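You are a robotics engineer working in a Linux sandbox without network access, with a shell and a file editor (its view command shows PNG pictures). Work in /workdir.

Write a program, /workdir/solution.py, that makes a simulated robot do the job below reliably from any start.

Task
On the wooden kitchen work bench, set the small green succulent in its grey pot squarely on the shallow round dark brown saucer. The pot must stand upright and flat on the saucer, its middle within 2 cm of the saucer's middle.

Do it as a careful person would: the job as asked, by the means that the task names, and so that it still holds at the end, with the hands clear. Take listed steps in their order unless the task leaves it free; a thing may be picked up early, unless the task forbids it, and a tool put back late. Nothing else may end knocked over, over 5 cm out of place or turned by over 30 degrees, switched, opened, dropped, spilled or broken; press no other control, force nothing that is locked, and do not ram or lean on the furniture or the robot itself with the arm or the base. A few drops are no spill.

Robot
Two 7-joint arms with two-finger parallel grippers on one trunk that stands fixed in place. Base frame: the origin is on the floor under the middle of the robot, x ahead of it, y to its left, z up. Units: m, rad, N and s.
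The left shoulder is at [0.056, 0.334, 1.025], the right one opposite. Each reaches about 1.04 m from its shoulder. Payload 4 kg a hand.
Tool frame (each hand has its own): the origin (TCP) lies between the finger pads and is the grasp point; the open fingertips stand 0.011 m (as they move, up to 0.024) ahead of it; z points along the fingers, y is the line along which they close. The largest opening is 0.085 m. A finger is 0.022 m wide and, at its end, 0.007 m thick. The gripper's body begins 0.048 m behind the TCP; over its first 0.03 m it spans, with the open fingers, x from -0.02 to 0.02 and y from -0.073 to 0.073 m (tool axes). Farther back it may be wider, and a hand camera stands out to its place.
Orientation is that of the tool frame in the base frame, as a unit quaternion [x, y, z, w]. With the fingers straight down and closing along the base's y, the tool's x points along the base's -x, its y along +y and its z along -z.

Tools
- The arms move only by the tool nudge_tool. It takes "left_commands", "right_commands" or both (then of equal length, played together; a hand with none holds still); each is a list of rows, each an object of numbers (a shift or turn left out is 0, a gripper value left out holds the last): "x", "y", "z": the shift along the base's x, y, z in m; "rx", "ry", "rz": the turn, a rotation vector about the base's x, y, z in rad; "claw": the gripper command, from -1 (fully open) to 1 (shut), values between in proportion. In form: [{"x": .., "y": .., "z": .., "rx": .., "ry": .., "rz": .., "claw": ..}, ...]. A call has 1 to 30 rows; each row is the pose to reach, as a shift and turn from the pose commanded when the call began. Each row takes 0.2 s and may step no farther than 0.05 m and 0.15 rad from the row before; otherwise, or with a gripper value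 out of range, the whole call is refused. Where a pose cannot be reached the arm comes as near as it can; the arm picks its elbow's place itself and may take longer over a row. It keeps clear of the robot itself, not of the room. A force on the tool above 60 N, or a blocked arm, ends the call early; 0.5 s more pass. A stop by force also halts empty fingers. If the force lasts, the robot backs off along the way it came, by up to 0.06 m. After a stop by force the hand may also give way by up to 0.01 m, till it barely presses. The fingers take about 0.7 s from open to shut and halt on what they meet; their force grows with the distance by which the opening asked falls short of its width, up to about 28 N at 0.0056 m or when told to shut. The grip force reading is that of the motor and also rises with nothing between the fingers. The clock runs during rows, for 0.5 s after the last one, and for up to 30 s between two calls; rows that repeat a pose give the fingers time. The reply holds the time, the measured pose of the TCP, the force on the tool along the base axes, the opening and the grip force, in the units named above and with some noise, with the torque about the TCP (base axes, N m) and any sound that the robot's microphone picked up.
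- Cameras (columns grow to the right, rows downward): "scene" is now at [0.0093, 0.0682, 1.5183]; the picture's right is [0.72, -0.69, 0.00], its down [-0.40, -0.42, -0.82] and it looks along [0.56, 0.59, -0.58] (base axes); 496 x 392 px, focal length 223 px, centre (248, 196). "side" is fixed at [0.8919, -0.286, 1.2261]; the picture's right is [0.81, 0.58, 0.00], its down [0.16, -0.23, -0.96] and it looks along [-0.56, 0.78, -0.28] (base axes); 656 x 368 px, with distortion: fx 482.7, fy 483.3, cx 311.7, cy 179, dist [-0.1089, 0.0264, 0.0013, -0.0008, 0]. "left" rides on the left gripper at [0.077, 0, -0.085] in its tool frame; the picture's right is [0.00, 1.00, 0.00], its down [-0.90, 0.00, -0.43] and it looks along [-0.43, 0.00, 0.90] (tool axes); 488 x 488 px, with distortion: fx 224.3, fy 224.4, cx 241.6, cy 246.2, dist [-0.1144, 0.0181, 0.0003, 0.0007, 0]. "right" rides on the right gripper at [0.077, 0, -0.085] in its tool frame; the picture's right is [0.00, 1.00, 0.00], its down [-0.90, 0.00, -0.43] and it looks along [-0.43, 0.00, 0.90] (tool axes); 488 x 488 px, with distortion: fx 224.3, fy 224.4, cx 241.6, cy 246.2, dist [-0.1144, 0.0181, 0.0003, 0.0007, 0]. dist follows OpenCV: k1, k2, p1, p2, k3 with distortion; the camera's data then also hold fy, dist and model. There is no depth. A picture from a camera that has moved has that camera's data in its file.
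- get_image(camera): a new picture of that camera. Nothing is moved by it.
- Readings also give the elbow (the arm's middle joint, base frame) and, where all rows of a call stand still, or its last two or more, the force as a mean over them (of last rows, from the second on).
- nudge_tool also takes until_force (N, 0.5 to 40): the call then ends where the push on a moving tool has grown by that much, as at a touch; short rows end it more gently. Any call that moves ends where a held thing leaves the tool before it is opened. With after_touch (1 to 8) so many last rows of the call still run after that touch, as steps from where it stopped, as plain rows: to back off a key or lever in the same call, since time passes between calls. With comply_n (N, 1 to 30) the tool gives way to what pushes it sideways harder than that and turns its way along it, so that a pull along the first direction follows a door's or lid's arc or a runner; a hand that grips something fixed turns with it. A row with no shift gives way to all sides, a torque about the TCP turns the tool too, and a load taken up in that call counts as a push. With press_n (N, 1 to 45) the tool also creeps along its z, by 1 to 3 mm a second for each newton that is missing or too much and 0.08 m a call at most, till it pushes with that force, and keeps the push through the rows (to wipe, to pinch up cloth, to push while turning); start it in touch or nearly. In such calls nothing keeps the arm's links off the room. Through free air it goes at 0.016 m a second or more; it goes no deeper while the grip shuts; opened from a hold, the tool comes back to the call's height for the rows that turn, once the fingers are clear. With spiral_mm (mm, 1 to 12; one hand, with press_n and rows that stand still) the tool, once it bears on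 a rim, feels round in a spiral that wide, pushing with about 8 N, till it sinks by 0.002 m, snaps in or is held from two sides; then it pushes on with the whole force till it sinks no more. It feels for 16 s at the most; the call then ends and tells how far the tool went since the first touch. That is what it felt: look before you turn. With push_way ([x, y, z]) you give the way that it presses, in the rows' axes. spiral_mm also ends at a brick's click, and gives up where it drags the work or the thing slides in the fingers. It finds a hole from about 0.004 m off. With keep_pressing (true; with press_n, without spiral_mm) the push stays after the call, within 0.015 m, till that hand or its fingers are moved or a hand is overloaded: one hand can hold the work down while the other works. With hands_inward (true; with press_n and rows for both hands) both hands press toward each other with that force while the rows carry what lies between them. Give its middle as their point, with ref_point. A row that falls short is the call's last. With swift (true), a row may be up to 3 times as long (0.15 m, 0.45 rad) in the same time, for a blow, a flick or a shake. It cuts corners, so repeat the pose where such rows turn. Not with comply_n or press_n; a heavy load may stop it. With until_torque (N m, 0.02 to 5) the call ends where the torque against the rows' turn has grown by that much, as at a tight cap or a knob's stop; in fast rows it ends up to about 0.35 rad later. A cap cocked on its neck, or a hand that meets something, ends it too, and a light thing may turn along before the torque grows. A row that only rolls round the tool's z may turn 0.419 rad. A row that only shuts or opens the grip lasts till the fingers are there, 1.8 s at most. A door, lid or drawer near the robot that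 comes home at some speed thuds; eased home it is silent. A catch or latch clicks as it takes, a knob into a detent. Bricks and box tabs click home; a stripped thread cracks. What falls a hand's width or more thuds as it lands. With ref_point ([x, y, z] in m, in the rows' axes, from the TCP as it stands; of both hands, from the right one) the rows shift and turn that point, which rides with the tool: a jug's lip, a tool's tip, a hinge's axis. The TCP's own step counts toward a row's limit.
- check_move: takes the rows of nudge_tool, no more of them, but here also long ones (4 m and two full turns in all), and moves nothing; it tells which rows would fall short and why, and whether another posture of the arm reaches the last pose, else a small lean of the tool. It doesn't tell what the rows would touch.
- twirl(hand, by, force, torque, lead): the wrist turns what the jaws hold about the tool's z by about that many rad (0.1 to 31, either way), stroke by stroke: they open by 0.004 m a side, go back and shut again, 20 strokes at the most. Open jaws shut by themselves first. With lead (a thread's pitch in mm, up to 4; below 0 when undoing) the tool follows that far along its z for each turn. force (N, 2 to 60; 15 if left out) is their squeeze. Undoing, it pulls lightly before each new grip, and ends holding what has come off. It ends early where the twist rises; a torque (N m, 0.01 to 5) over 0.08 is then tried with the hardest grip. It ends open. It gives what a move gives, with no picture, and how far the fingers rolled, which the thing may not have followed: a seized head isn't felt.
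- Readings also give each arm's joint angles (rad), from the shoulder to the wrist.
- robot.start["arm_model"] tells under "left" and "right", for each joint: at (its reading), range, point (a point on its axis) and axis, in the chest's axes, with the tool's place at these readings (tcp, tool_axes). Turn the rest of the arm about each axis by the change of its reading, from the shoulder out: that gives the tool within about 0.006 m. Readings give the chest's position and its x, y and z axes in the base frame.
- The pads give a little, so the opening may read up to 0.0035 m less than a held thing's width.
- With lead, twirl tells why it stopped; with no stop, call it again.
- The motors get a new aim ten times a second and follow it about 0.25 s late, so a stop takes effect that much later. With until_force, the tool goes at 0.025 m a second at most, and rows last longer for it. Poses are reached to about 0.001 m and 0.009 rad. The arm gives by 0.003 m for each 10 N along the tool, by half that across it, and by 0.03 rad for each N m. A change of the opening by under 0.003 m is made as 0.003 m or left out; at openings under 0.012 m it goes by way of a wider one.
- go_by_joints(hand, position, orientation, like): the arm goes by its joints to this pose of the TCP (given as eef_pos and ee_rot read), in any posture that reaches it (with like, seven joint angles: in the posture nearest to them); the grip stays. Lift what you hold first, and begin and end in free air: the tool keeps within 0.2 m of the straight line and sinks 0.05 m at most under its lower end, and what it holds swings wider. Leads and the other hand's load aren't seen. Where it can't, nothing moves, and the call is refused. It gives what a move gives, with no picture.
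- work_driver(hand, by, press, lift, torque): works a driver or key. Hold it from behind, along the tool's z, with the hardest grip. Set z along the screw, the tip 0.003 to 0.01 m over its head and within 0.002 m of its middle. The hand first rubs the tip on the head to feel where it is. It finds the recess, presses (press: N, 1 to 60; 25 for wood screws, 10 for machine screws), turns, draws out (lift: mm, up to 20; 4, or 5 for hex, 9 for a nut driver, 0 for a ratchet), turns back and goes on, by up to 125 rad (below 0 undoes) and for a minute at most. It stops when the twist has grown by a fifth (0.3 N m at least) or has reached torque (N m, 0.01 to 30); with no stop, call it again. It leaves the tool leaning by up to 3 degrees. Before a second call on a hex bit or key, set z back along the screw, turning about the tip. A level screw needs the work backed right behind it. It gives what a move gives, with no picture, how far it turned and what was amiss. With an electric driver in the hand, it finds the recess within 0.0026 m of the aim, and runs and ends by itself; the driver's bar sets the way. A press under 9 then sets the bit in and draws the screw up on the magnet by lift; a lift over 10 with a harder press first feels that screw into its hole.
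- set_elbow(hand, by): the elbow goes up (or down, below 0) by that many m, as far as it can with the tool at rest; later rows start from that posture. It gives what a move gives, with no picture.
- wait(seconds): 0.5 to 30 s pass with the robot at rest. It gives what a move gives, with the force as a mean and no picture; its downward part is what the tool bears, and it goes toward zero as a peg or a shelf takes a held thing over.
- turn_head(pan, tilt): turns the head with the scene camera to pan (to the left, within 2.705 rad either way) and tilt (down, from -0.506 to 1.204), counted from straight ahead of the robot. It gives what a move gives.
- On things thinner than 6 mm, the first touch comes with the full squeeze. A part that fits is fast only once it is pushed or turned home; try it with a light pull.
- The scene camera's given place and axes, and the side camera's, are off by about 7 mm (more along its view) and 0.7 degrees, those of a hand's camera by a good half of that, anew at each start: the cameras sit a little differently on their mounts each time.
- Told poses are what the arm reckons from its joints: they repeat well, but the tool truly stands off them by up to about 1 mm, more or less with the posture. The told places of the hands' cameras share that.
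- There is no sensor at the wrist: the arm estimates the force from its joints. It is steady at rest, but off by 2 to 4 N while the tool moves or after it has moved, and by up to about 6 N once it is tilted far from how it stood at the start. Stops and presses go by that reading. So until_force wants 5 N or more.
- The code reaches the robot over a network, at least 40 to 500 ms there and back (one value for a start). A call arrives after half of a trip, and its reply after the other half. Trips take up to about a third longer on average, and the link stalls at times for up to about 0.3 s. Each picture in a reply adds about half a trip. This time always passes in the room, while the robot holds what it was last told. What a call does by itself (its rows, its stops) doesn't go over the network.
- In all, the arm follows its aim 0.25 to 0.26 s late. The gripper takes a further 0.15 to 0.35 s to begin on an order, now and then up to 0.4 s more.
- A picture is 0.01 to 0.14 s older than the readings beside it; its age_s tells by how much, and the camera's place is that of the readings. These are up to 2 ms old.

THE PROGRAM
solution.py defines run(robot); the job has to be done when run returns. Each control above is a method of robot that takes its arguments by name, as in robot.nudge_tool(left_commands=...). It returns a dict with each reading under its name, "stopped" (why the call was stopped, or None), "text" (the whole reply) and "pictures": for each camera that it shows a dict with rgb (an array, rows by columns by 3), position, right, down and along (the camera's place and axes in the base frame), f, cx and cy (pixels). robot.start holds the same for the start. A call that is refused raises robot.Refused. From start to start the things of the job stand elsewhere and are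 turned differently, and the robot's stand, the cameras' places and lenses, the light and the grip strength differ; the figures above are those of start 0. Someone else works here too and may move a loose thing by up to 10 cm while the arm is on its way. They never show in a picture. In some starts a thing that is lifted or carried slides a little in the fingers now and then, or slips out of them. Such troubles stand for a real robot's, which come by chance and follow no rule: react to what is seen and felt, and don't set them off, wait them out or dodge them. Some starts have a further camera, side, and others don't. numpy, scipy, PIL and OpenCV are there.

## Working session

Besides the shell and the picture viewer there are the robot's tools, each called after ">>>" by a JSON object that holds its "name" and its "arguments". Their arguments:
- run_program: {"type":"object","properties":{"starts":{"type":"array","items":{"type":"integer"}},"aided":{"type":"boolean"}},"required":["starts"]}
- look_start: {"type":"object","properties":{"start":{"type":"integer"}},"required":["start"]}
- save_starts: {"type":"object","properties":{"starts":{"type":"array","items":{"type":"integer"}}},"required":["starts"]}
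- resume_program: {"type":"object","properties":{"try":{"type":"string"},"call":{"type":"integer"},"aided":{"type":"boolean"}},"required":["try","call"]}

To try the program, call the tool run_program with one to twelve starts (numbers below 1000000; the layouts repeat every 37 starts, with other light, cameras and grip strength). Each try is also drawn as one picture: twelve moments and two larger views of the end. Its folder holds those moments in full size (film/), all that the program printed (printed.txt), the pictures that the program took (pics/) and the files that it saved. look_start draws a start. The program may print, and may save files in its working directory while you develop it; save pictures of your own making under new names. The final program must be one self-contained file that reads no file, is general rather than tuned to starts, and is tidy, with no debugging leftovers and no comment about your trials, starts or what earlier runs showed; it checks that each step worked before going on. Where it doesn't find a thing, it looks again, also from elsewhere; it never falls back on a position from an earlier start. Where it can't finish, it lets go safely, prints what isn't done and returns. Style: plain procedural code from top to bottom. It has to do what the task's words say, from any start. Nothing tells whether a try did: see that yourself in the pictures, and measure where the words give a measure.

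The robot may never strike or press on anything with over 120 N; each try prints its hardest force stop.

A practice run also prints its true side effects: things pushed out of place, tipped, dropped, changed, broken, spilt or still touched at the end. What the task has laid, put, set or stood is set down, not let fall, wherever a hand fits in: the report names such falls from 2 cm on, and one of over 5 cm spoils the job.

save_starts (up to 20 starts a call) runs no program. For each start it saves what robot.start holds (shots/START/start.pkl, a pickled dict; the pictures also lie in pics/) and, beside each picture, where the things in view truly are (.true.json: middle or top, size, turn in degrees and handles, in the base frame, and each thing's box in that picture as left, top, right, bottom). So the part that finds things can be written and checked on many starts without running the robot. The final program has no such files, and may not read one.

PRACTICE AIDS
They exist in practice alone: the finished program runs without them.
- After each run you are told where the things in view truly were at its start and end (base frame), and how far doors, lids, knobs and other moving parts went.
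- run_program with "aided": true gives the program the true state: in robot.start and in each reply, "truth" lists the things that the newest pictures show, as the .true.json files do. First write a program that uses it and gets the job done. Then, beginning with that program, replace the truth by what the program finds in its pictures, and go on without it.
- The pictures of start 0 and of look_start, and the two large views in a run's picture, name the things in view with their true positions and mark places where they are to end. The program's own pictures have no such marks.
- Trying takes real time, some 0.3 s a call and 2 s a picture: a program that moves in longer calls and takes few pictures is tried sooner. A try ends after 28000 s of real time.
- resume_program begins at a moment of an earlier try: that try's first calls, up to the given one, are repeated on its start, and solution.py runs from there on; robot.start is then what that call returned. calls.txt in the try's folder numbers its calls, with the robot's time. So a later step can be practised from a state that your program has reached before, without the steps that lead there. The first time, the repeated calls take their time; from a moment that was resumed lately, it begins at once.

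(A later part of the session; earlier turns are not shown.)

```bash
cd /workdir; wc -l dev/src.py; cat dev/src.py
```

```text
738 dev/src.py
"""Set the succulent on the saucer.

One hand takes the pot from the side, carries it low over the bench and lowers it into the saucer. The head
camera finds both things roughly; the hand camera measures them by their outlines and checks the result.
"""
import cv2
import numpy as np
from numpy.linalg import norm
from scipy.spatial.transform import Rotation as Rot

UP = np.array([0.0, 0.0, 1.0])
LEVEL = np.array([1.0, 1.0, 0.0])
BENCH = 0.85

# The things: the pot wall's radius by height; height and radius of its mouth and of the saucer's rim.
POT_WALL = np.poly1d([4.85, -3.73, 0.3268, 0.0336])
POT_MOUTH = (0.0640, 0.0380)
SAUCER_RIM = (0.0164, 0.0545)
SAUCER_FLOOR = 0.0055
APART = 0.105  # from middle to middle: the pot is clear of the saucer

# The robot. The hand camera's mount and one half of the open gripper are in the tool frame.
SIDES = {'left': 1, 'right': -1}
SHOULDERS = {hand: np.array([0.056, 0.334 * side, 1.025]) for hand, side in SIDES.items()}
WRIST_TO_TCP = 0.31
WRIST_REACH = (0.335, 0.705)
MOUNT_PLACE = np.array([0.0765, 0.0, -0.084])
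MOUNT_AXES = Rot.from_euler('YZ', [-25.5, 90], degrees=True).as_matrix()
GRIPPER_EDGES = 1e-3 * np.array([
    [[9.5, -42.6, 11.7], [-9.5, -42.6, 11.5]], [[-10.9, -42.6, 8.0], [-11.1, -42.6, -23.0]],
    [[10.4, -47.6, 9.3], [10.1, -42.0, 9.0]], [[16.9, -27.9, -68.2], [17.1, -38.5, -55.7]],
    [[-11.2, -61.1, -42.1], [-11.4, -58.3, -64.4]], [[12.2, -72.5, -46.1], [12.0, -73.5, -39.0]],
    [[9.7, -14.7, -47.5], [9.8, -8.4, -47.6]], [[9.8, -7.4, -47.7], [10.0, -0.9, -49.6]],
    [[6.9, -55.7, -20.4], [6.9, -55.8, -1.2]], [[7.1, -66.3, -32.6], [7.0, -61.6, -30.8]]])
GRIPPER_BORDER = 1e-3 * np.array([
    [10, -16, -48], [8, -17, -49], [8, -24, -54], [17, -29, -46], [-11, -41, -26], [-11, -41, 11], [11, -41, 10],
    [11, -50, 10], [7, -56, -21], [12, -69, -32], [12, -74, -46], [12, -74, -80], [12, -30, -85]])

# The moves. A station is the TCP's distance behind a thing's axis and its height over the thing's foot.
PITCH = np.radians(25)
LOOKOUT = (0.12, 0.24)
APPROACH = (LOOKOUT, (0.12, 0.15), (0.11, 0.11), (0.09, 0.075), (0.065, 0.05))
GRIP = (0.006, 0.037)
HELD_GAP = (0.076, 0.0845)
CARRY_HEIGHT = 0.027
PEEK = 0.008  # held this far beyond the saucer's middle, the pot lets the rim show
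HEAD_POSES = ((0.2, 0.75), (0.7, 0.7), (-0.3, 0.7), (0.2, 0.45))
ATTEMPTS = 12


# ---------------------------------------------------------------- cameras

def unit(v):
    return v / norm(v, axis=-1, keepdims=True)


def heading(yaw):
    return np.stack([np.cos(yaw), np.sin(yaw), 0 * yaw], -1)


def bearing(v):
    return np.arctan2(v[1], v[0])


def distance(a, b):
    """The level distance between two places."""
    return norm(a[:2] - b[:2])


def lattice(reach, step, depth=0.0):
    across = np.arange(-reach, reach + 1e-6, step)
    return np.stack(np.meshgrid(across, across, np.arange(-depth, depth + 1e-6, step)), -1).reshape(-1, 3)


def make_view(picture):
    """A picture's colours and its told camera. Tones are log brightness, green over red and blue over red."""
    colour = cv2.GaussianBlur(picture['rgb'].astype(np.float32), (0, 0), 0.7)
    red, green, blue = np.log(colour + 12).transpose(2, 0, 1)
    return {'place': np.array(picture['position']),
            'axes': np.stack([picture['right'], picture['down'], picture['along']], 1),
            'focal': np.array([picture['f'], picture.get('fy', picture['f'])]),
            'centre': np.array([picture['cx'], picture['cy']]),
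            'dist': picture.get('dist', np.zeros(5)),
            'colour': colour,
            'tones': np.dstack([(red + green + blue) / 3, green - red, blue - red]),
            'hidden': np.zeros(red.shape, np.float32)}


def project(view, points):
    local = (points - view['place']) @ view['axes']
    depth = np.maximum(local[..., 2], 1e-3)
    x, y = np.clip(local[..., 0] / depth, -9, 9), np.clip(local[..., 1] / depth, -9, 9)
    k1, k2, p1, p2, k3 = view['dist']
    r2 = x * x + y * y
    gain = 1 + r2 * (k1 + r2 * (k2 + r2 * k3))
    bent = [x * gain + 2 * p1 * x * y + p2 * (r2 + 2 * x * x), y * gain + 2 * p2 * x * y + p1 * (r2 + 2 * y * y)]
    return view['centre'] + view['focal'] * np.stack(bent, -1)


def sample(image, pixels):
    """The picture's values at a table of pixels; NaN outside it."""
    return cv2.remap(image, pixels.astype(np.float32), None, cv2.INTER_LINEAR, borderValue=(np.nan,) * 4)


def placed(pose, points):
    """Points of a thing whose pose is a place and a rotation vector."""
    return points @ Rot.from_rotvec(pose[3:6]).as_matrix().T + pose[:3]


def upright(place):
    return np.r_[place, 0, 0, 0]


# ---------------------------------------------------------------- rough search by colour

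def ramp(value, low, high):
    """0 at low, 1 at high, and 0 where nothing is seen."""
    return np.nan_to_num(np.clip((value - low) / (high - low), 0, 1))


def tones_at(view, points):
    pixels = project(view, points)
    tones = sample(view['tones'], pixels)
    tones[sample(view['hidden'], pixels) > 0.5] = np.nan
    return tones


def leafy(tones):
    return ramp(tones[..., 1], 0.08, 0.22) * ramp(tones[..., 1] - tones[..., 2], 0.0, 0.08)


def woody(tones):
    return ramp(tones[..., 2], -0.12, -0.25) * ramp(tones[..., 1], 0.1, 0.03) * ramp(tones[..., 1], -0.6, -0.45)


def pot_likeness(view, places):
    """How much the pot seems to stand at each place: green on top, grey below, wood on both sides."""
    ahead = unit((places - view['place']) * LEVEL)
    aside = np.cross(UP, ahead)

    def probe(*offsets):
        return np.array([tones_at(view, places + a * ahead + s * aside + h * UP) for a, s, h in offsets])

    plant = probe((0, 0, 0.098), (0, 0, 0.085), (-0.015, 0, 0.083), (0, -0.026, 0.08), (0, 0.026, 0.08),
                  (0.01, -0.014, 0.09), (0.01, 0.014, 0.09))
    wall = probe((-0.04, 0, 0.035), (-0.041, 0, 0.05), (-0.035, -0.02, 0.045), (-0.035, 0.02, 0.045))
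    around = probe(*[(0, s, h) for s in (-0.056, 0.056) for h in (0.03, 0.055, 0.085)])
    grey = ramp(wall[..., 2] - np.fmin.reduce(around[..., 2]), 0.1, 0.35) * (1 - leafy(wall))
    bare = np.maximum(woody(around), 0.6 * (1 - leafy(around)))
    return leafy(plant).mean(0) * (0.4 + 0.6 * grey.mean(0)) * bare.mean(0) ** 2


def saucer_likeness(view, places):
    """How much the saucer seems to lie at each place: a dark red-brown disc with wood all round."""
    agree, seen = 0, 0
    for way in heading(np.radians(np.arange(0, 360, 22.5))):
        outer = tones_at(view, places + 0.072 * way + SAUCER_RIM[0] * UP)
        for radius, height in ((0.045, 0.014), (0.022, 0.008)):
            darker, redder, _ = np.moveaxis(outer - tones_at(view, places + radius * way + height * UP), -1, 0)
            agree = agree + woody(outer) * ramp(darker, 0.1, 0.4) * ramp(redder, 0.04, 0.14) * ramp(redder, 0.9, 0.7)
            seen = seen + np.isfinite(darker)
    return agree / (np.maximum(seen, 12) + 1)


def search(view, likeness, centre, reach, step, allowed=None):
    """The likeliest place on the bench within reach of centre, and how likely it is."""
    places = np.r_[centre[:2], BENCH] + lattice(reach, step)
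    places = places.reshape(int(np.sqrt(len(places))), -1, 3)
    score = cv2.GaussianBlur(likeness(view, places), (0, 0), 0.8)
    if allowed:
        score *= allowed(places)
    best = np.unravel_index(np.argmax(score), score.shape)
    return places[best], score[best]


# ---------------------------------------------------------------- fine measure by outline

def rings(height, radius, angle):
    """Points on level circles about the z axis, and their clockwise tangents."""
    height, radius, angle = np.broadcast_arrays(height, radius, angle)
    return radius[..., None] * heading(angle) + height[..., None] * UP, np.cross(heading(angle), UP)


def saucer_outline(eye):
    return rings(*SAUCER_RIM, np.radians(np.arange(0, 360, 1.5)))


def pot_outline(eye):
    """The pot's flanks, the front of its foot and the front of its mouth as seen from eye."""
    height = np.linspace(0.001, 0.061, 28)
    radius = POT_WALL(height)
    cosine = (radius + POT_WALL.deriv()(height) * (eye[2] - height)) / norm(eye[:2])
    seen = cosine < max(0.99, cosine.min() + 1e-6)
    height, radius, half = height[seen], radius[seen], np.arccos(np.clip(cosine[seen], -1, 1))
    facing = bearing(eye)
    parts = [rings(height, radius, facing - half), rings(height, radius, facing + half),
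             rings(height[0], radius[0], facing + half[0] * np.linspace(-0.9, 0.9, 12)),
             rings(*POT_MOUTH, facing + np.radians(np.arange(-90, 91, 5)))]
    return np.concatenate([p for p, _ in parts]), np.concatenate([t for _, t in parts])


def gripper_outline(eye):
    """Straight edges of the open gripper, about the hand camera's nominal place."""
    run = GRIPPER_EDGES[:, 1:] - GRIPPER_EDGES[:, :1]
    points = (GRIPPER_EDGES[:, :1] + np.linspace(0, 1, 8)[:, None] * run).reshape(-1, 3)
    tangents = np.repeat(unit(run[:, 0]), 8, 0)
    mirror = np.array([1, -1, 1])
    return np.r_[points, points * mirror] - MOUNT_PLACE, np.r_[tangents, -tangents * mirror]


def edge_strength(view, pixels, normals, inside):
    """The step across an outline at each pixel; NaN where it is hidden.

    inside is 'any', 'dark' or 'red'. The step out of red is taken in hue alone, so that shadows don't count.
    """
    image = view['tones' if inside == 'red' else 'colour']
    step = sample(image, pixels + 0.75 * normals) - sample(image, pixels - 0.75 * normals)
    strength = 250 * np.maximum(step[..., 1], 0) if inside == 'red' else norm(step, axis=-1)
    if inside == 'dark':
        strength *= step[..., 0] > 0
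    return np.where(sample(view['hidden'], pixels) < 0.5, strength, np.nan)


def fit_outline(view, outline, inside, guess, spread, shifts):
    """Lay an outline on the picture's edges.

    guess is a pose, spread its uncertainty, and shifts are the offsets from it to try first.
    Gives the pose, the number of outline points that lie on an edge and the number in sight.
    """
    def laid(pose):
        points, tangents = outline(Rot.from_rotvec(-pose[3:6]).apply(view['place'] - pose[:3]))
        pixels = project(view, placed(pose, points))
        run = unit(project(view, placed(pose, points + 1e-4 * tangents)) - pixels + 1e-9)
        return points, pixels, np.stack([run[:, 1], -run[:, 0]], 1)

    guess, spread = np.r_[guess, 0], np.r_[spread, 0.3]  # the last value is the edges' common offset in pixels
    points, _, normals = laid(guess)
    tried = project(view, placed(guess, points) + shifts[:, None])
    near = [edge_strength(view, tried + s * normals, normals, inside) for s in (-1.2, 0, 1.2)]
    score = np.nansum(np.sqrt(np.minimum(np.mean(near, 0), 60)), 1) - norm(shifts / spread[:3], axis=1)
    pose = guess + np.r_[shifts[np.argmax(score)], 0, 0, 0, 0]

    for reach in (4, 3, 2, 2):
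        points, pixels, normals = laid(pose)
        steps = np.arange(-reach - 1, reach + 1.01, 0.25)
        strength = edge_strength(view, pixels[:, None] + steps[:, None] * normals[:, None], normals[:, None], inside)
        in_sight = np.isfinite(strength[:, np.abs(steps) <= 2]).all(1)
        strength = np.nan_to_num(strength)
        peak = np.argmax(strength * np.exp(-0.5 * (steps / reach) ** 2), 1)
        top = strength[np.arange(len(peak)), peak]
        mass = np.maximum(strength - 0.6 * top[:, None], 0) * (np.abs(steps - steps[peak, None]) < 1.6)
        offset = mass @ steps / (mass.sum(1) + 1e-9)
        found = in_sight & (top > 8) & (top > 1.3 * strength[:, [0, -1]].min(1))
        edge = (pixels + offset[:, None] * normals)[found]

        def misses(pose):
            return ((project(view, placed(pose, points[found])) - edge) * normals[found]).sum(1) + pose[6]

        for _ in range(4):
            miss = misses(pose)
            slope = np.stack([(misses(pose + 1e-4 * d) - miss) / 1e-4 for d in np.diag(spread)], 1)
            weight = 4 / (1 + (miss / (0.25 * reach)) ** 2)
            pose = pose - spread * np.linalg.solve(slope.T @ (weight[:, None] * slope) + np.eye(7),
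                                                   slope.T @ (weight * miss) + (pose - guess) / spread)
    return pose[:6], int((np.abs(misses(pose)) < 0.8).sum()), int(in_sight.sum())


def calibrate(picture):
    """The hand camera's true mount, from the open gripper's outline."""
    view = dict(make_view(picture), place=np.zeros(3), axes=MOUNT_AXES)
    pose, hits, _ = fit_outline(view, gripper_outline, 'dark', np.zeros(6), [0.004] * 3 + [0.006] * 3,
                                lattice(0.0105, 0.0015, 0.0105))
    back = Rot.from_rotvec(-pose[3:]).as_matrix()
    return {'place': MOUNT_PLACE - back @ pose[:3], 'axes': back @ MOUNT_AXES, 'hits': hits}


def without_leaves(view):
    tones = view['tones']
    leaves = (tones[..., 1] > 0.17) & (tones[..., 1] > tones[..., 2] + 0.05)
    return dict(view, hidden=np.maximum(view['hidden'], cv2.dilate(leaves.astype(np.float32), np.ones((3, 3)))))


def pot_mask(view, pot):
    """Where the pot and its plant show in the picture."""
    height = np.array([0.0, 0.02, 0.04, 0.064, 0.085, 0.105])[:, None]
    radius = np.array([0.035, 0.040, 0.042, 0.043, 0.046, 0.022])[:, None]
    points = placed(pot, rings(height, radius, np.radians(np.arange(0, 360, 10)))[0].reshape(-1, 3))
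    points = points[(points - view['place']) @ view['axes'][:, 2] > 0.01]
    mask = np.zeros_like(view['hidden'])
    if len(points):
        cv2.fillConvexPoly(mask, cv2.convexHull(np.round(project(view, points)).astype(np.int32)), 1.0)
    return mask


def without_pot(view, pot):
    return dict(view, hidden=np.maximum(view['hidden'], pot_mask(view, pot)))


def measure_pot(view, near, saucer):
    """The pose of the standing pot's foot, or None. On the saucer it is raised and may lean."""
    place, score = search(view, pot_likeness, near, 0.16, 0.004)
    view = without_leaves(view)
    fits = [fit_outline(view, pot_outline, 'any', upright(place), [0.01, 0.01, 5e-4, 1e-3, 1e-3, 1e-6],
                        lattice(0.024, 0.0015))]
    place = fits[0][0][:3]
    if distance(place, saucer) < APART:
        outward = np.cross(UP, unit((place - saucer) * LEVEL))
        fits = fits if distance(place, saucer) > APART - 0.02 else []
        fits += [fit_outline(view, pot_outline, 'any', np.r_[place[:2], BENCH + height, lean * outward],
                             [0.01, 0.01, 0.003, 0.07, 0.07, 1e-6], lattice(0.018, 0.0015))
                 for height, lean in ((SAUCER_FLOOR, 0), (0.011, -0.15), (0.018, 0), (0.011, 0.3))]
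    pose, hits, in_sight = max(fits, key=lambda fit: fit[1] + 8 * (fit is fits[0]))
    return pose if score + hits / max(in_sight, 45) > 1.1 else None


def fit_saucer(view, place, inside, spread):
    pose, hits, in_sight = fit_outline(view, saucer_outline, inside, upright(place),
                                       [spread, spread, 5e-4, 1e-3, 1e-3, 1e-6], lattice(0.012, 0.001))
< truncated lines 321-404 >
...ght * UP
            commands[hand + '_commands'].append(row(place - tcp, swing * UP))
    job['parked'] = job['robot'].nudge_tool(**commands)


def go_by_joints(job, hand, position, orientation, like):
    try:
        return job['robot'].go_by_joints(hand=hand, position=list(position), orientation=list(orientation), like=like)
    except job['robot'].Refused as refusal:
        print(f'The {hand} arm cannot go there: {refusal}')
        return None


def rise(job):
    """Take the empty hand up and back from whatever it is near."""
    climb = BENCH + LOOKOUT[1] - job['tcp'][2]
    if climb > 0.01:
        move(job, job['tcp'] + climb * (UP - 0.25 * heading(job['yaw'])), 0.02)


def stow(job):
    """Take the working hand back to where it was parked."""
    hand = job['hand']
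    if hand:
        rise(job)
        go_by_joints(job, hand, *[job['parked'][hand + key] for key in ('_eef_pos', '_ee_rot', '_joint angles')])
        job['hand'] = None


def travel(job, hand, place, yaw):
    """Bring an empty hand to a place high over the bench; True if it is there."""
    if hand == job['hand']:
        rise(job)
        if move(job, place, 0.025, yaw):
            return True
    else:
        stow(job)
    elbow_up = [-SIDES[hand] * bearing(wrist_offset(hand, place, yaw)), 0.5, 0, 1.7, 0, -0.5, 0]
    reply = go_by_joints(job, hand, place, Rot.from_matrix(grip_axes(yaw)).as_quat(), elbow_up)
    if reply:
        job.update(hand=hand, yaw=yaw)
        note(job, reply)
    return bool(reply) and norm(place - job['tcp']) < 0.02


def look(job):
    """A view from the working hand, with its camera truly placed and the gripper masked."""
    hand = job['hand']
    picture = job['robot'].get_image(camera=hand)['pictures'][hand]
    if job['gap'] > HELD_GAP[1] and job['mounts'][hand]['hits'] < 135:
        job['mounts'][hand] = max(job['mounts'][hand], calibrate(picture), key=lambda mount: mount['hits'])
    view = make_view(picture)
    job['axes'] = axes = view['axes'] @ MOUNT_AXES.T
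    job['tcp'] = tcp = view['place'] - axes @ MOUNT_PLACE
    view.update(place=tcp + axes @ job['mounts'][hand]['place'], axes=axes @ job['mounts'][hand]['axes'])
    border = np.r_[GRIPPER_BORDER[::-1], GRIPPER_BORDER * [1, -1, 1]]
    border = np.linspace(border, np.roll(border, -1, 0), 6, axis=1).reshape(-1, 3)
    cv2.fillPoly(view['hidden'], [np.round(project(view, tcp + border @ axes.T)).astype(np.int32)], 1.0)
    view['hidden'] = cv2.dilate(view['hidden'], np.ones((5, 5)))
    return view


# ---------------------------------------------------------------- planning

def choose_yaws(hand, start, end, first=None):
    """The hand's yaws at start and at end that keep the wrist in easy reach, and by how much they fail to."""
    yaws = np.radians(np.arange(-90, 91, 3.0))
    at_start, at_end = np.meshgrid(yaws if first is None else [first], yaws)
    strain = 0
    for share in np.linspace(0, 1, 5):
        yaw, place = at_start + share * (at_end - at_start), start[:3] + share * (end[:3] - start[:3])
        for offset in (LOOKOUT, APPROACH[2], APPROACH[-1], GRIP):
            reach = norm(wrist_offset(hand, station(place, yaw, offset), yaw), axis=-1)
            strain = np.maximum(strain, np.abs(reach - np.clip(reach, *WRIST_REACH)))
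    cost = 100 * strain + 0.3 * np.abs(at_end - at_start)
    for yaw, place in ((at_start, start), (at_end, end)):
        cost = cost + np.abs(yaw - bearing(place[:3] - SHOULDERS[hand])) + 0.6 * np.abs(yaw) + 0.2 * SIDES[hand] * yaw
    best = np.unravel_index(np.argmin(cost), cost.shape)
    return at_start[best], at_end[best], strain[best]


def choose_hand(job, start, end):
    """The hand for the way from start to end and its yaws, or None. The hand at work is kept if it can do."""
    for hand in sorted(SIDES, key=lambda hand: hand != job['hand']):
        first, last, strain = choose_yaws(hand, start, end)
        if strain < 0.015:
            return hand, first, last
    return None


# ---------------------------------------------------------------- the steps of the job

def survey_views(job):
    """Views of the whole bench: from the head, then from a hand held high."""
    stow(job)
    for pan, tilt in HEAD_POSES:
        job['robot'].turn_head(pan=pan, tilt=tilt)
        yield make_view(job['robot'].get_image(camera='scene')['pictures']['scene'])
    for yaw in np.radians([35, 0, -35]):
        if travel(job, 'left', SHOULDERS['left'] + 0.55 * heading(yaw) + 0.175 * UP, yaw):
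            yield look(job)


def survey(job):
    """Find roughly whichever thing has no known place; True if both have one then."""
    wanted = {'pot': (pot_likeness, 0.65), 'saucer': (saucer_likeness, 0.78)}
    best = {name: (None, 0.35) for name in wanted if job[name] is None}

    def allowed(places):
        reach = np.min([norm((places - shoulder) * LEVEL, axis=-1) for shoulder in SHOULDERS.values()], 0)
        failures = sum(norm(places - place, axis=-1) < 0.06 for place in job['ruled_out'])
        return (places[..., 0] > 0.25) * (reach < 1.08) * 0.8 ** failures

    for view in survey_views(job):
        for name in best:
            found = search(view, wanted[name][0], np.array([0.65, 0.0]), 1.2, 0.008, allowed)
            best[name] = max(best[name], found, key=lambda pair: pair[1])
        if all(score > wanted[name][1] for name, (_, score) in best.items()):
            break
    for name, (place, _) in best.items():
        job[name] = upright(place) if name == 'pot' and place is not None else place
    return job['pot'] is not None and job['saucer'] is not None


def rule_out(job, name):
    print(f'The {name} is not where it was thought to be; looking again.')
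    job['ruled_out'].append(np.r_[job[name][:2], BENCH])
    job[name] = None


def examine_saucer(job):
    """Measure the saucer from above; True if it is there."""
    choice = choose_hand(job, job['pot'], job['saucer']) or choose_hand(job, job['saucer'], job['saucer'])
    for higher in (0.0, 0.06) if choice else ():
        hand, _, yaw = choice
        if travel(job, hand, station(job['saucer'], yaw, LOOKOUT) + higher * UP, yaw):
            view = look(job)
            pot = measure_pot(view, job['pot'], job['saucer'])
            saucer = measure_saucer(view, job['saucer'], job['pot'] if pot is None else pot)
            if saucer is not None:
                job.update(saucer=saucer, saucer_measured=True)
                return True
    rule_out(job, 'saucer')
    return False


def approach(job):
    """Come down to just before the pot, measuring it at each station; True if the hand stands there."""
    stage = misses = 0
    for _ in range(20):
        place = np.r_[job['pot'][:2], BENCH]
        if stage == 0:
            choice = choose_hand(job, place, job['saucer']) or choose_hand(job, place, place)
            if not choice or misses == 2:
                break
            hand, yaw, _ = choice
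            arrived = travel(job, hand, station(place, yaw, LOOKOUT) + 0.06 * misses * UP, yaw)
        else:
            guard = {'until_force': 10} if APPROACH[stage][1] < 0.1 else {}
            arrived = move(job, station(place, job['yaw'], APPROACH[stage]), 0.012, **guard)
        pot = measure_pot(look(job), place, job['saucer']) if arrived else None
        if pot is None:
            stage, misses = 0, misses + (stage == 0)
            continue
        job['pot'] = pot
        if distance(pot, place) > (0.03 if stage else 0.06):
            stage = 0
        elif stage < len(APPROACH) - 1:
            stage += 1
        elif distance(pot, place) < 0.004:
            return True
    rule_out(job, 'pot')
    return False


def take_pot(job):
    """Slide the fingers round the pot and shut them; True if they hold it."""
    pot, ahead = job['pot'].copy(), heading(job['yaw'])
    grip = placed(pot, GRIP[1] * UP) - GRIP[0] * ahead
    if move(job, grip, 0.005, until_force=12):
        claw(job, 1)
    if not HELD_GAP[0] < job['gap'] < HELD_GAP[1]:
        print('The fingers did not get hold of the pot.')
        return False
    view = look(job)
    pot[:3] += (job['tcp'] - grip) * LEVEL
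    fit, hits, _ = fit_outline(without_leaves(view), pot_outline, 'any', pot, [0.005, 0.005, 5e-4, 1e-3, 1e-3, 1e-6],
                               np.outer(np.arange(-0.006, 0.012, 0.0005), ahead))
    if hits >= 25:
        pot[:3] += (fit[:3] - pot[:3]) @ ahead * ahead
    back = Rot.from_matrix(job['axes']).inv()
    job['hold'] = {'foot': back.apply(pot[:3] - job['tcp']), 'turn': back * Rot.from_rotvec(pot[3:]),
                   'plant': plant_patch(view, pot), 'sink': 0.0}
    return True


def held_pot(job):
    """The pot's pose, if it sits in the fingers as it was taken."""
    turn = Rot.from_matrix(job['axes'])
    return np.r_[job['tcp'] + turn.apply(job['hold']['foot']), (turn * job['hold']['turn']).as_rotvec()]


def carry_to(job, place, height, step, yaw=None, **guard):
    """Move the held pot's foot to that height over a place on the bench."""
    return move(job, job['tcp'] + np.r_[place[:2], BENCH + height] - held_pot(job)[:3], step, yaw, **guard)


def holds_fast(job, view):
    """Whether the plant shows as it did when it was taken. If it looks smaller, note how far it has sunk."""
    (area, middle), (first_area, first_middle) = plant_patch(view, held_pot(job)), job['hold']['plant']
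    if abs(area / first_area - 1) < 0.07 and norm(middle - first_middle) < 10 and job['gap'] > HELD_GAP[0]:
        return True
    print('The pot has slid in the fingers.')
    job['hold']['sink'] = max(0.0, 0.07 * (1 - area / first_area))
    return False


def carry(job):
    """Carry the pot low, a short leg at a time, till it hangs over the saucer's middle; True if it does."""
    going = carry_to(job, held_pot(job), CARRY_HEIGHT, 0.005)
    for _ in range(24):
        view = look(job)
        pot = held_pot(job)
        if not (holds_fast(job, view) and going) or norm(pot[3:5]) > np.radians(6):
            return False
        beyond = PEEK * heading(job['yaw'])
        if distance(pot, job['saucer'] + beyond) < 0.004:
            saucer = glimpse_saucer(view, job['saucer'], pot)
            if saucer is None and job['doubts'] < 2:
                print('The saucer does not show under the pot.')
                job.update(saucer_measured=False, doubts=job['doubts'] + 1)
                return False
            job['saucer'] = job['saucer'] if saucer is None else saucer
            if distance(pot, job['saucer'] + beyond) < 0.004:
                return carry_to(job, job['saucer'], CARRY_HEIGHT, 0.004)
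        elif distance(pot, job['saucer']) < 0.2:
            saucer = measure_saucer(view, job['saucer'], pot)
            job['saucer'] = job['saucer'] if saucer is None else saucer
        way = distance(pot, job['saucer'])
        yaw = choose_yaws(job['hand'], np.r_[pot[:2], BENCH], job['saucer'], job['yaw'])[1] if way > 0.02 else job['yaw']
        rest = job['saucer'] + PEEK * heading(yaw) - pot[:3]
        share = min(1, np.clip(way - APART, 0.037, 0.1) / norm(rest[:2]))
        going = carry_to(job, pot[:3] + share * rest, CARRY_HEIGHT, 0.008, job['yaw'] + share * (yaw - job['yaw']))
    return False


def lower(job):
    """Lower the pot till it bears on something; the height of its foot then."""
    carry_to(job, held_pot(job), -0.005, 0.002, until_force=6)
    return held_pot(job)[2] - BENCH


def seat(job):
    """Lower the pot into the saucer; True if it came down as far as it should."""
    height = lower(job)
    if height > SAUCER_FLOOR + 0.007 and not holds_fast(job, look(job)):
        height -= job['hold']['sink']
    if height > SAUCER_FLOOR + 0.007:
        print('The pot touched too early.')
        job['saucer_measured'] = False
        return False
    return True


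def put_aside(job):
    """Stand the pot down on something flat, to be taken anew: in the saucer's middle or clear of it."""
    pot, sink = held_pot(job), job['hold']['sink']
    way, clear = distance(pot, job['saucer']), APART if job['saucer_measured'] else 0.2
    centred = job['saucer_measured'] and way < 0.012
    if way < clear and not centred and sink < SAUCER_RIM[0] + 0.003:
        home = (job['home'] - job['saucer']) * LEVEL
        carry_to(job, pot, CARRY_HEIGHT + sink, 0.005)
        carry_to(job, job['saucer'] + unit(home) * min(norm(home), clear + 0.01), CARRY_HEIGHT + sink, 0.007)
    if job['gap'] > HELD_GAP[0] - 0.01:
        lower(job)
    if way < APART and sink > 0.005:
        job['saucer_measured'] = False


def let_go(job):
    """Open the fingers and draw them back, level."""
    job.update(pot=upright(np.r_[(job['tcp'] + GRIP[0] * heading(job['yaw']))[:2], BENCH]), hold=None)
    claw(job, -1)
    move(job, job['tcp'] - 0.06 * heading(job['yaw']), 0.006)


def inspect(job):
    """Measure both things from just before them; True if the pot stands flat in the saucer's middle."""
    view = look(job)
    pot = measure_pot(view, job['pot'], job['saucer'])
    saucer = None if pot is None else measure_saucer(view, job['saucer'], pot)
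    if saucer is None:
        job['saucer_measured'] = False
        return False
    job.update(pot=pot, saucer=saucer)
    offset, lean = distance(pot, saucer), np.degrees(norm(pot[3:5]))
    print(f"The pot stands {1000 * offset:.1f} mm from the saucer's middle and leans by {lean:.1f} degrees.")
    return offset < 0.006 and lean < 2.2


def do_job(job):
    """Gives None when the job is done, else what is amiss."""
    park(job)
    for _ in range(ATTEMPTS):
        if job['pot'] is None or job['saucer'] is None:
            job['saucer_measured'] &= job['saucer'] is not None
            if not survey(job):
                return 'the pot was not found' if job['pot'] is None else 'the saucer was not found'
        if not ((job['saucer_measured'] or examine_saucer(job)) and approach(job)):
            continue
        if distance(job['pot'], job['saucer']) > APART or job['home'] is None:
            job['home'] = job['pot'][:3]
        elif inspect(job):
            return None
        delivered = take_pot(job) and carry(job) and seat(job)
        if job['hold'] and not delivered:
            put_aside(job)
        let_go(job)
        if delivered and inspect(job):
            return None
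    return 'the pot does not stand flat in the middle of the saucer'


def run(robot):
    nominal = {'place': MOUNT_PLACE, 'axes': MOUNT_AXES, 'hits': 90}
    job = {'robot': robot, 'hand': None, 'hold': None, 'mounts': dict.fromkeys(SIDES, nominal), 'pot': None,
           'saucer': None, 'home': None, 'saucer_measured': False, 'doubts': 0, 'ruled_out': []}
    try:
        amiss = do_job(job)
    except robot.Refused as refusal:
        amiss = f'a move was refused ({refusal})'
    if job['hold']:
        put_aside(job)
        let_go(job)
    if job['hand']:
        rise(job)
    print(f'Not done: {amiss}.' if amiss else 'Done: the pot stands flat in the middle of the saucer.')
```

```bash
cd /workdir; ls runs | tail -20; head -120 runs/008_start7/trace.txt
```

```text
006_start0
006_start12
006_start13
006_start3
007_start1
007_start17
007_start2
007_start37
007_start4
007_start40
007_start49
007_start5
008_start11
008_start14
008_start15
008_start16
008_start19
008_start6
008_start7
008_start8
   0.0 > park
   6.6   nudge_tool 30 l [0.12, 0.698, 1.1795] F [-1.2, 0.6, 0.3] gap 0.0853    
   6.6 > survey
   6.6   > stow
   7.8   PIC 0 scene pot ([0.969, 0.061, 0.902], 0, 0.85) dish ([0.785, -0.007, 0.86], 0)
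   7.8   search ('pot', 'err [-7.0, 11.0, 0.0]', 0.75)
   7.8   search ('sau', 'err [9.0, 7.0, 0.0]', 0.92)
   7.8 < survey True
   7.8 > examine_saucer
   7.8   choose_hand ('left', '[-15.0, -24.0]')
   7.8   > stow
  16.6   go_by_joints 0 l [0.6843, 0.0488, 1.0899] F [1.2, 1.0, 1.0] gap 0.0853   q [0.32, 0.39, -0.14, 1.85, -0.24, -0.23, 0.27] 
  16.6   PIC 1 left pot ([0.969, 0.061, 0.902], 0, 0.85) dish ([0.785, -0.007, 0.86], 0)
  16.6   fit_outline ('gri', 'dark', '', '', 158, 160)
  16.6   calibrate ('[77.6, -2.7, -85.6]', 158)
  16.6   search ('pot', 'err [-7.0, 3.0, 0.0]', 0.96)
  16.6   fit_outline ('pot', 'any', 'err [2.1, 0.3, 0.0]', '[-0.0, 0.0]', 76, 96)
  16.6   measure_pot ('err [2.1, 0.3, 0.0]', '[-0.0, 0.0]')
  16.6   fit_outline ('sau', 'red', 'err [1.3, 0.3, -0.2]', '', 240, 240)
  16.6   measure_saucer err [1.3, 0.3, 0.0]
  16.6 < examine_saucer True
  16.6 > approach
  16.6   choose_hand ('left', '[-15.0, -24.0]')
  19.1   nudge_tool 8 l [0.8456, 0.1024, 1.0901] F [-1.3, 0.1, 2.2] gap 0.0853    
  19.1   PIC 2 left pot ([0.969, 0.061, 0.902], 0, 0.85) dish ([0.785, -0.007, 0.86], 0)
  19.1   search ('pot', 'err [1.0, 3.0, 0.0]', 0.96)
  19.1   fit_outline ('pot', 'any', 'err [1.0, -0.1, -0.1]', '[0.0, 0.0]', 57, 83)
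  19.1   measure_pot ('err [1.0, -0.1, -0.1]', '[0.0, 0.0]')
  21.6   nudge_tool 9 l [0.8537, 0.091, 0.9999] F [0.0, 0.5, 1.1] gap 0.0853    
  21.6   PIC 3 left pot ([0.969, 0.061, 0.902], 0, 0.85) dish ([0.785, -0.007, 0.86], 0)
  21.6   search ('pot', 'err [1.0, -0.1, 0.0]', 0.9)
  21.6   fit_outline ('pot', 'any', 'err [1.8, 0.5, 0.1]', '[0.0, 0.0]', 67, 91)
  21.6   measure_pot ('err [1.8, 0.5, 0.1]', '[0.0, 0.0]')
  23.4   nudge_tool 5 l [0.8639, 0.0901, 0.9595] F [0.3, 0.4, 2.3] gap 0.0853    
  23.4   PIC 4 left pot ([1.034, 0.132, 0.902], 0, 0.85) dish ([0.785, -0.007, 0.86], 0)
  23.4   search ('pot', 'err [-11.2, 1.5, 0.0]', 0.89)
  23.4   fit_outline ('pot', 'any', 'err [1.8, 1.7, -0.1]', '[-0.0, 0.0]', 63, 96)
  23.4   measure_pot ('err [1.8, 1.7, -0.1]', '[-0.0, 0.0]')
  23.4   choose_hand ('left', '[-12.0, -24.0]')
  25.7   nudge_tool 8 l [0.8323, 0.098, 1.0909] F [-0.7, 0.1, 1.8] gap 0.0853    
  27.5   nudge_tool 6 l [0.9181, 0.1588, 1.0891] F [-0.6, -1.2, 0.6] gap 0.0853    
  27.5   PIC 5 left pot ([1.034, 0.132, 0.902], 0, 0.85) dish ([0.785, -0.007, 0.86], 0)
  27.5   search ('pot', 'err [1.8, 1.7, 0.0]', 0.92)
  27.5   fit_outline ('pot', 'any', 'err [1.7, 1.1, -0.0]', '[0.0, 0.0]', 54, 81)
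  27.5   measure_pot ('err [1.7, 1.1, -0.0]', '[0.0, 0.0]')
  30.0   nudge_tool 9 l [0.9183, 0.1577, 0.9996] F [-0.5, 0.6, 0.3] gap 0.0853    
  30.0   PIC 6 left pot ([1.034, 0.132, 0.902], 0, 0.85) dish ([0.785, -0.007, 0.86], 0)
  30.0   search ('pot', 'err [1.7, 1.1, 0.0]', 0.93)
  30.0   fit_outline ('pot', 'any', 'err [2.2, 0.7, 0.1]', '[0.0, 0.0]', 69, 91)
  30.0   measure_pot ('err [2.2, 0.7, 0.1]', '[0.0, 0.0]')
  31.8   nudge_tool 5 l [0.9282, 0.154, 0.9603] F [-0.4, 1.7, 1.9] gap 0.0853    
  31.8   PIC 7 left pot ([1.034, 0.132, 0.902], 0, 0.85) dish ([0.785, -0.007, 0.86], 0)
  31.8   search ('pot', 'err [-1.8, 0.7, 0.0]', 0.93)
  31.8   fit_outline ('pot', 'any', 'err [2.2, 0.9, 0.4]', '[0.0, 0.0]', 81, 96)
  31.8   measure_pot ('err [2.2, 0.9, 0.4]', '[0.0, 0.0]')
  34.3   nudge_tool 5 l [0.9479, 0.1519, 0.9246] F [-0.4, 0.9, 1.3] gap 0.0853    
  34.3   PIC 8 left pot ([1.034, 0.132, 0.902], 0, 0.85) dish ([0.785, -0.007, 0.86], 0)
  34.3   search ('pot', 'err [-1.8, 4.9, 0.0]', 0.89)
  34.3   fit_outline ('pot', 'any', 'err [1.9, 1.4, 0.3]', '[0.0, 0.0]', 83, 99)
  34.3   measure_pot ('err [1.9, 1.4, 0.3]', '[0.0, 0.0]')
  36.6   nudge_tool 4 l [0.9723, 0.1451, 0.9007] F [-0.2, -0.2, 3.1] gap 0.0853    
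  36.6   PIC 9 left pot ([1.034, 0.132, 0.902], 0, 0.85) dish ([0.785, -0.007, 0.86], 0)
  36.6   search ('pot', 'err [-2.1, 1.4, 0.0]', 0.8)
  36.6   fit_outline ('pot', 'any', 'err [1.7, 1.1, 0.8]', '[0.0, 0.0]', 84, 97)
  36.6   measure_pot ('err [1.7, 1.1, 0.8]', '[0.0, 0.0]')
  36.6 < approach True
  36.6 > take_pot
  40.4   nudge_tool 13 l [1.0297, 0.1346, 0.887] F [-1.6, 1.5, 1.0] gap 0.0853    
  42.1   nudge_tool 1 l [1.0297, 0.1343, 0.8874] F [-1.1, 1.2, 0.8] gap 0.082   q [0.2, 1.35, 0.03, 0.54, -0.24, 0.13, 0.22] 
  42.1   PIC 10 left pot ([1.034, 0.133, 0.902], 0, 0.85) dish ([0.785, -0.007, 0.86], 0)
  42.1   fit_outline ('pot', 'any', 'err [0.7, 0.3, 0.8]', '[0.0, 0.0]', 15, 28)
  42.1 < take_pot True
  42.1 > carry
  44.2   nudge_tool 7 l [1.0271, 0.1343, 0.8877] F [-0.6, 1.1, -0.9] gap 0.082    
  44.2   PIC 11 left pot ([1.032, 0.133, 0.903], 1, 0.85) dish ([0.785, -0.007, 0.86], 0)
  44.2   holds_fast (True, 'area', 0.99, 'mid', '[-0.4, -0.0]', 'held', 'err [0.5, 0.8, 1.1]')
  44.2 < carry False
  44.2 > put_aside
  44.2   > lower
  45.9     nudge_tool 5 l [1.0277, 0.1351, 0.8879] F [-0.7, -0.1, -1.5] gap 0.082    
  45.9   < lower 0.0012179961949390083
  45.9 > let_go
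  47.9   nudge_tool 1 l [1.0295, 0.1343, 0.9066] F [-1.1, -0.5, 2.3] gap 0.0853   q [0.2, 1.32, 0.03, 0.57, -0.24, 0.1, 0.22] 
  50.7   nudge_tool 11 l [0.9709, 0.1469, 0.9068] F [0.4, -0.4, 1.4] gap 0.0853    
  50.7 > approach
  50.7   choose_hand ('left', '[-12.0, -24.0]')
  53.5   nudge_tool 11 l [0.9263, 0.1565, 1.09] F [-0.9, -0.4, 0.9] gap 0.0853    
  54.6   nudge_tool 3 l [0.916, 0.1585, 1.0899] F [-1.2, 0.1, 1.4] gap 0.0853    
  54.6   PIC 12 left pot ([1.032, 0.134, 0.902], 0, 0.85) dish ([0.785, -0.007, 0.86], 0)
  54.6   search ('pot', 'err [1.6, -0.1, 0.0]', 0.94)
  54.6   fit_outline ('pot', 'any', 'err [1.3, 0.0, -0.1]', '[0.0, 0.0]', 63, 88)
  54.6   measure_pot ('err [1.3, 0.0, -0.1]', '[0.0, 0.0]')
  57.9   nudge_tool 9 l [0.9158, 0.1593, 1.0009] F [-1.0, -0.5, 0.9] gap 0.0853    
  57.9   PIC 13 left pot ([1.032, 0.134, 0.902], 0, 0.85) dish ([0.785, -0.007, 0.86], 0)
  57.9   search ('pot', 'err [1.3, 0.0, 0.0]', 0.92)
  57.9   fit_outline ('pot', 'any', 'err [1.8, -0.0, 0.2]', '[0.0, 0.0]', 64, 88)
  57.9   measure_pot ('err [1.8, -0.0, 0.2]', '[0.0, 0.0]')
  59.6   nudge_tool 5 l [0.9263, 0.1568, 0.9598] F [-0.7, -0.7, 0.8] gap 0.0853    
  59.6   PIC 14 left pot ([1.032, 0.134, 0.902], 0, 0.85) dish ([0.785, -0.007, 0.86], 0)
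  59.6   search ('pot', 'err [-2.2, -0.0, 0.0]', 0.92)
  59.6   fit_outline ('pot', 'any', 'err [2.0, 0.3, 0.2]', '[0.0, 0.0]', 80, 96)
  59.6   measure_pot ('err [2.0, 0.3, 0.2]', '[0.0, 0.0]')
  62.2   nudge_tool 5 l [0.9454, 0.1519, 0.9255] F [0.1, 0.0, 1.8] gap 0.0853    
  62.2   PIC 15 left pot ([1.032, 0.134, 0.902], 0, 0.85) dish ([0.785, -0.007, 0.86], 0)
  62.2   search ('pot', 'err [-2.0, 0.3, 0.0]', 0.89)
  62.2   fit_outline ('pot', 'any', 'err [1.6, 0.2, 0.4]', '[0.0, 0.0]', 84, 98)
  62.2   measure_pot ('err [1.6, 0.2, 0.4]', '[0.0, 0.0]')
  64.5   nudge_tool 4 l [0.9699, 0.1476, 0.9001] F [-0.4, 0.2, 1.6] gap 0.0853    
  64.5   PIC 16 left pot ([1.032, 0.134, 0.902], 0, 0.85) dish ([0.785, -0.007, 0.86], 0)
  64.5   search ('pot', 'err [1.6, 0.2, 0.0]', 0.82)
  64.5   fit_outline ('pot', 'any', 'err [1.3, 0.4, 0.7]', '[0.0, 0.0]', 86, 98)
  64.5   measure_pot ('err [1.3, 0.4, 0.7]', '[0.0, 0.0]')
  64.5 < approach True
  64.5 > take_pot
  68.4   nudge_tool 14 l [1.0273, 0.1347, 0.8877] F [-0.4, 0.4, 2.4] gap 0.0853    
  70.2   nudge_tool 1 l [1.0272, 0.1348, 0.8877] F [-0.3, 0.8, 2.3] gap 0.0825   q [0.21, 1.34, 0.05, 0.57, -0.3, 0.1, 0.26] 
  70.2   PIC 17 left pot ([1.032, 0.133, 0.902], 0, 0.85) dish ([0.785, -0.007, 0.86], 0)
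  70.2   fit_outline ('pot', 'any', 'err [0.3, 1.2, 0.8]', '[0.0, 0.0]', 22, 36)
  70.2 < take_pot True
  70.2 > carry
```

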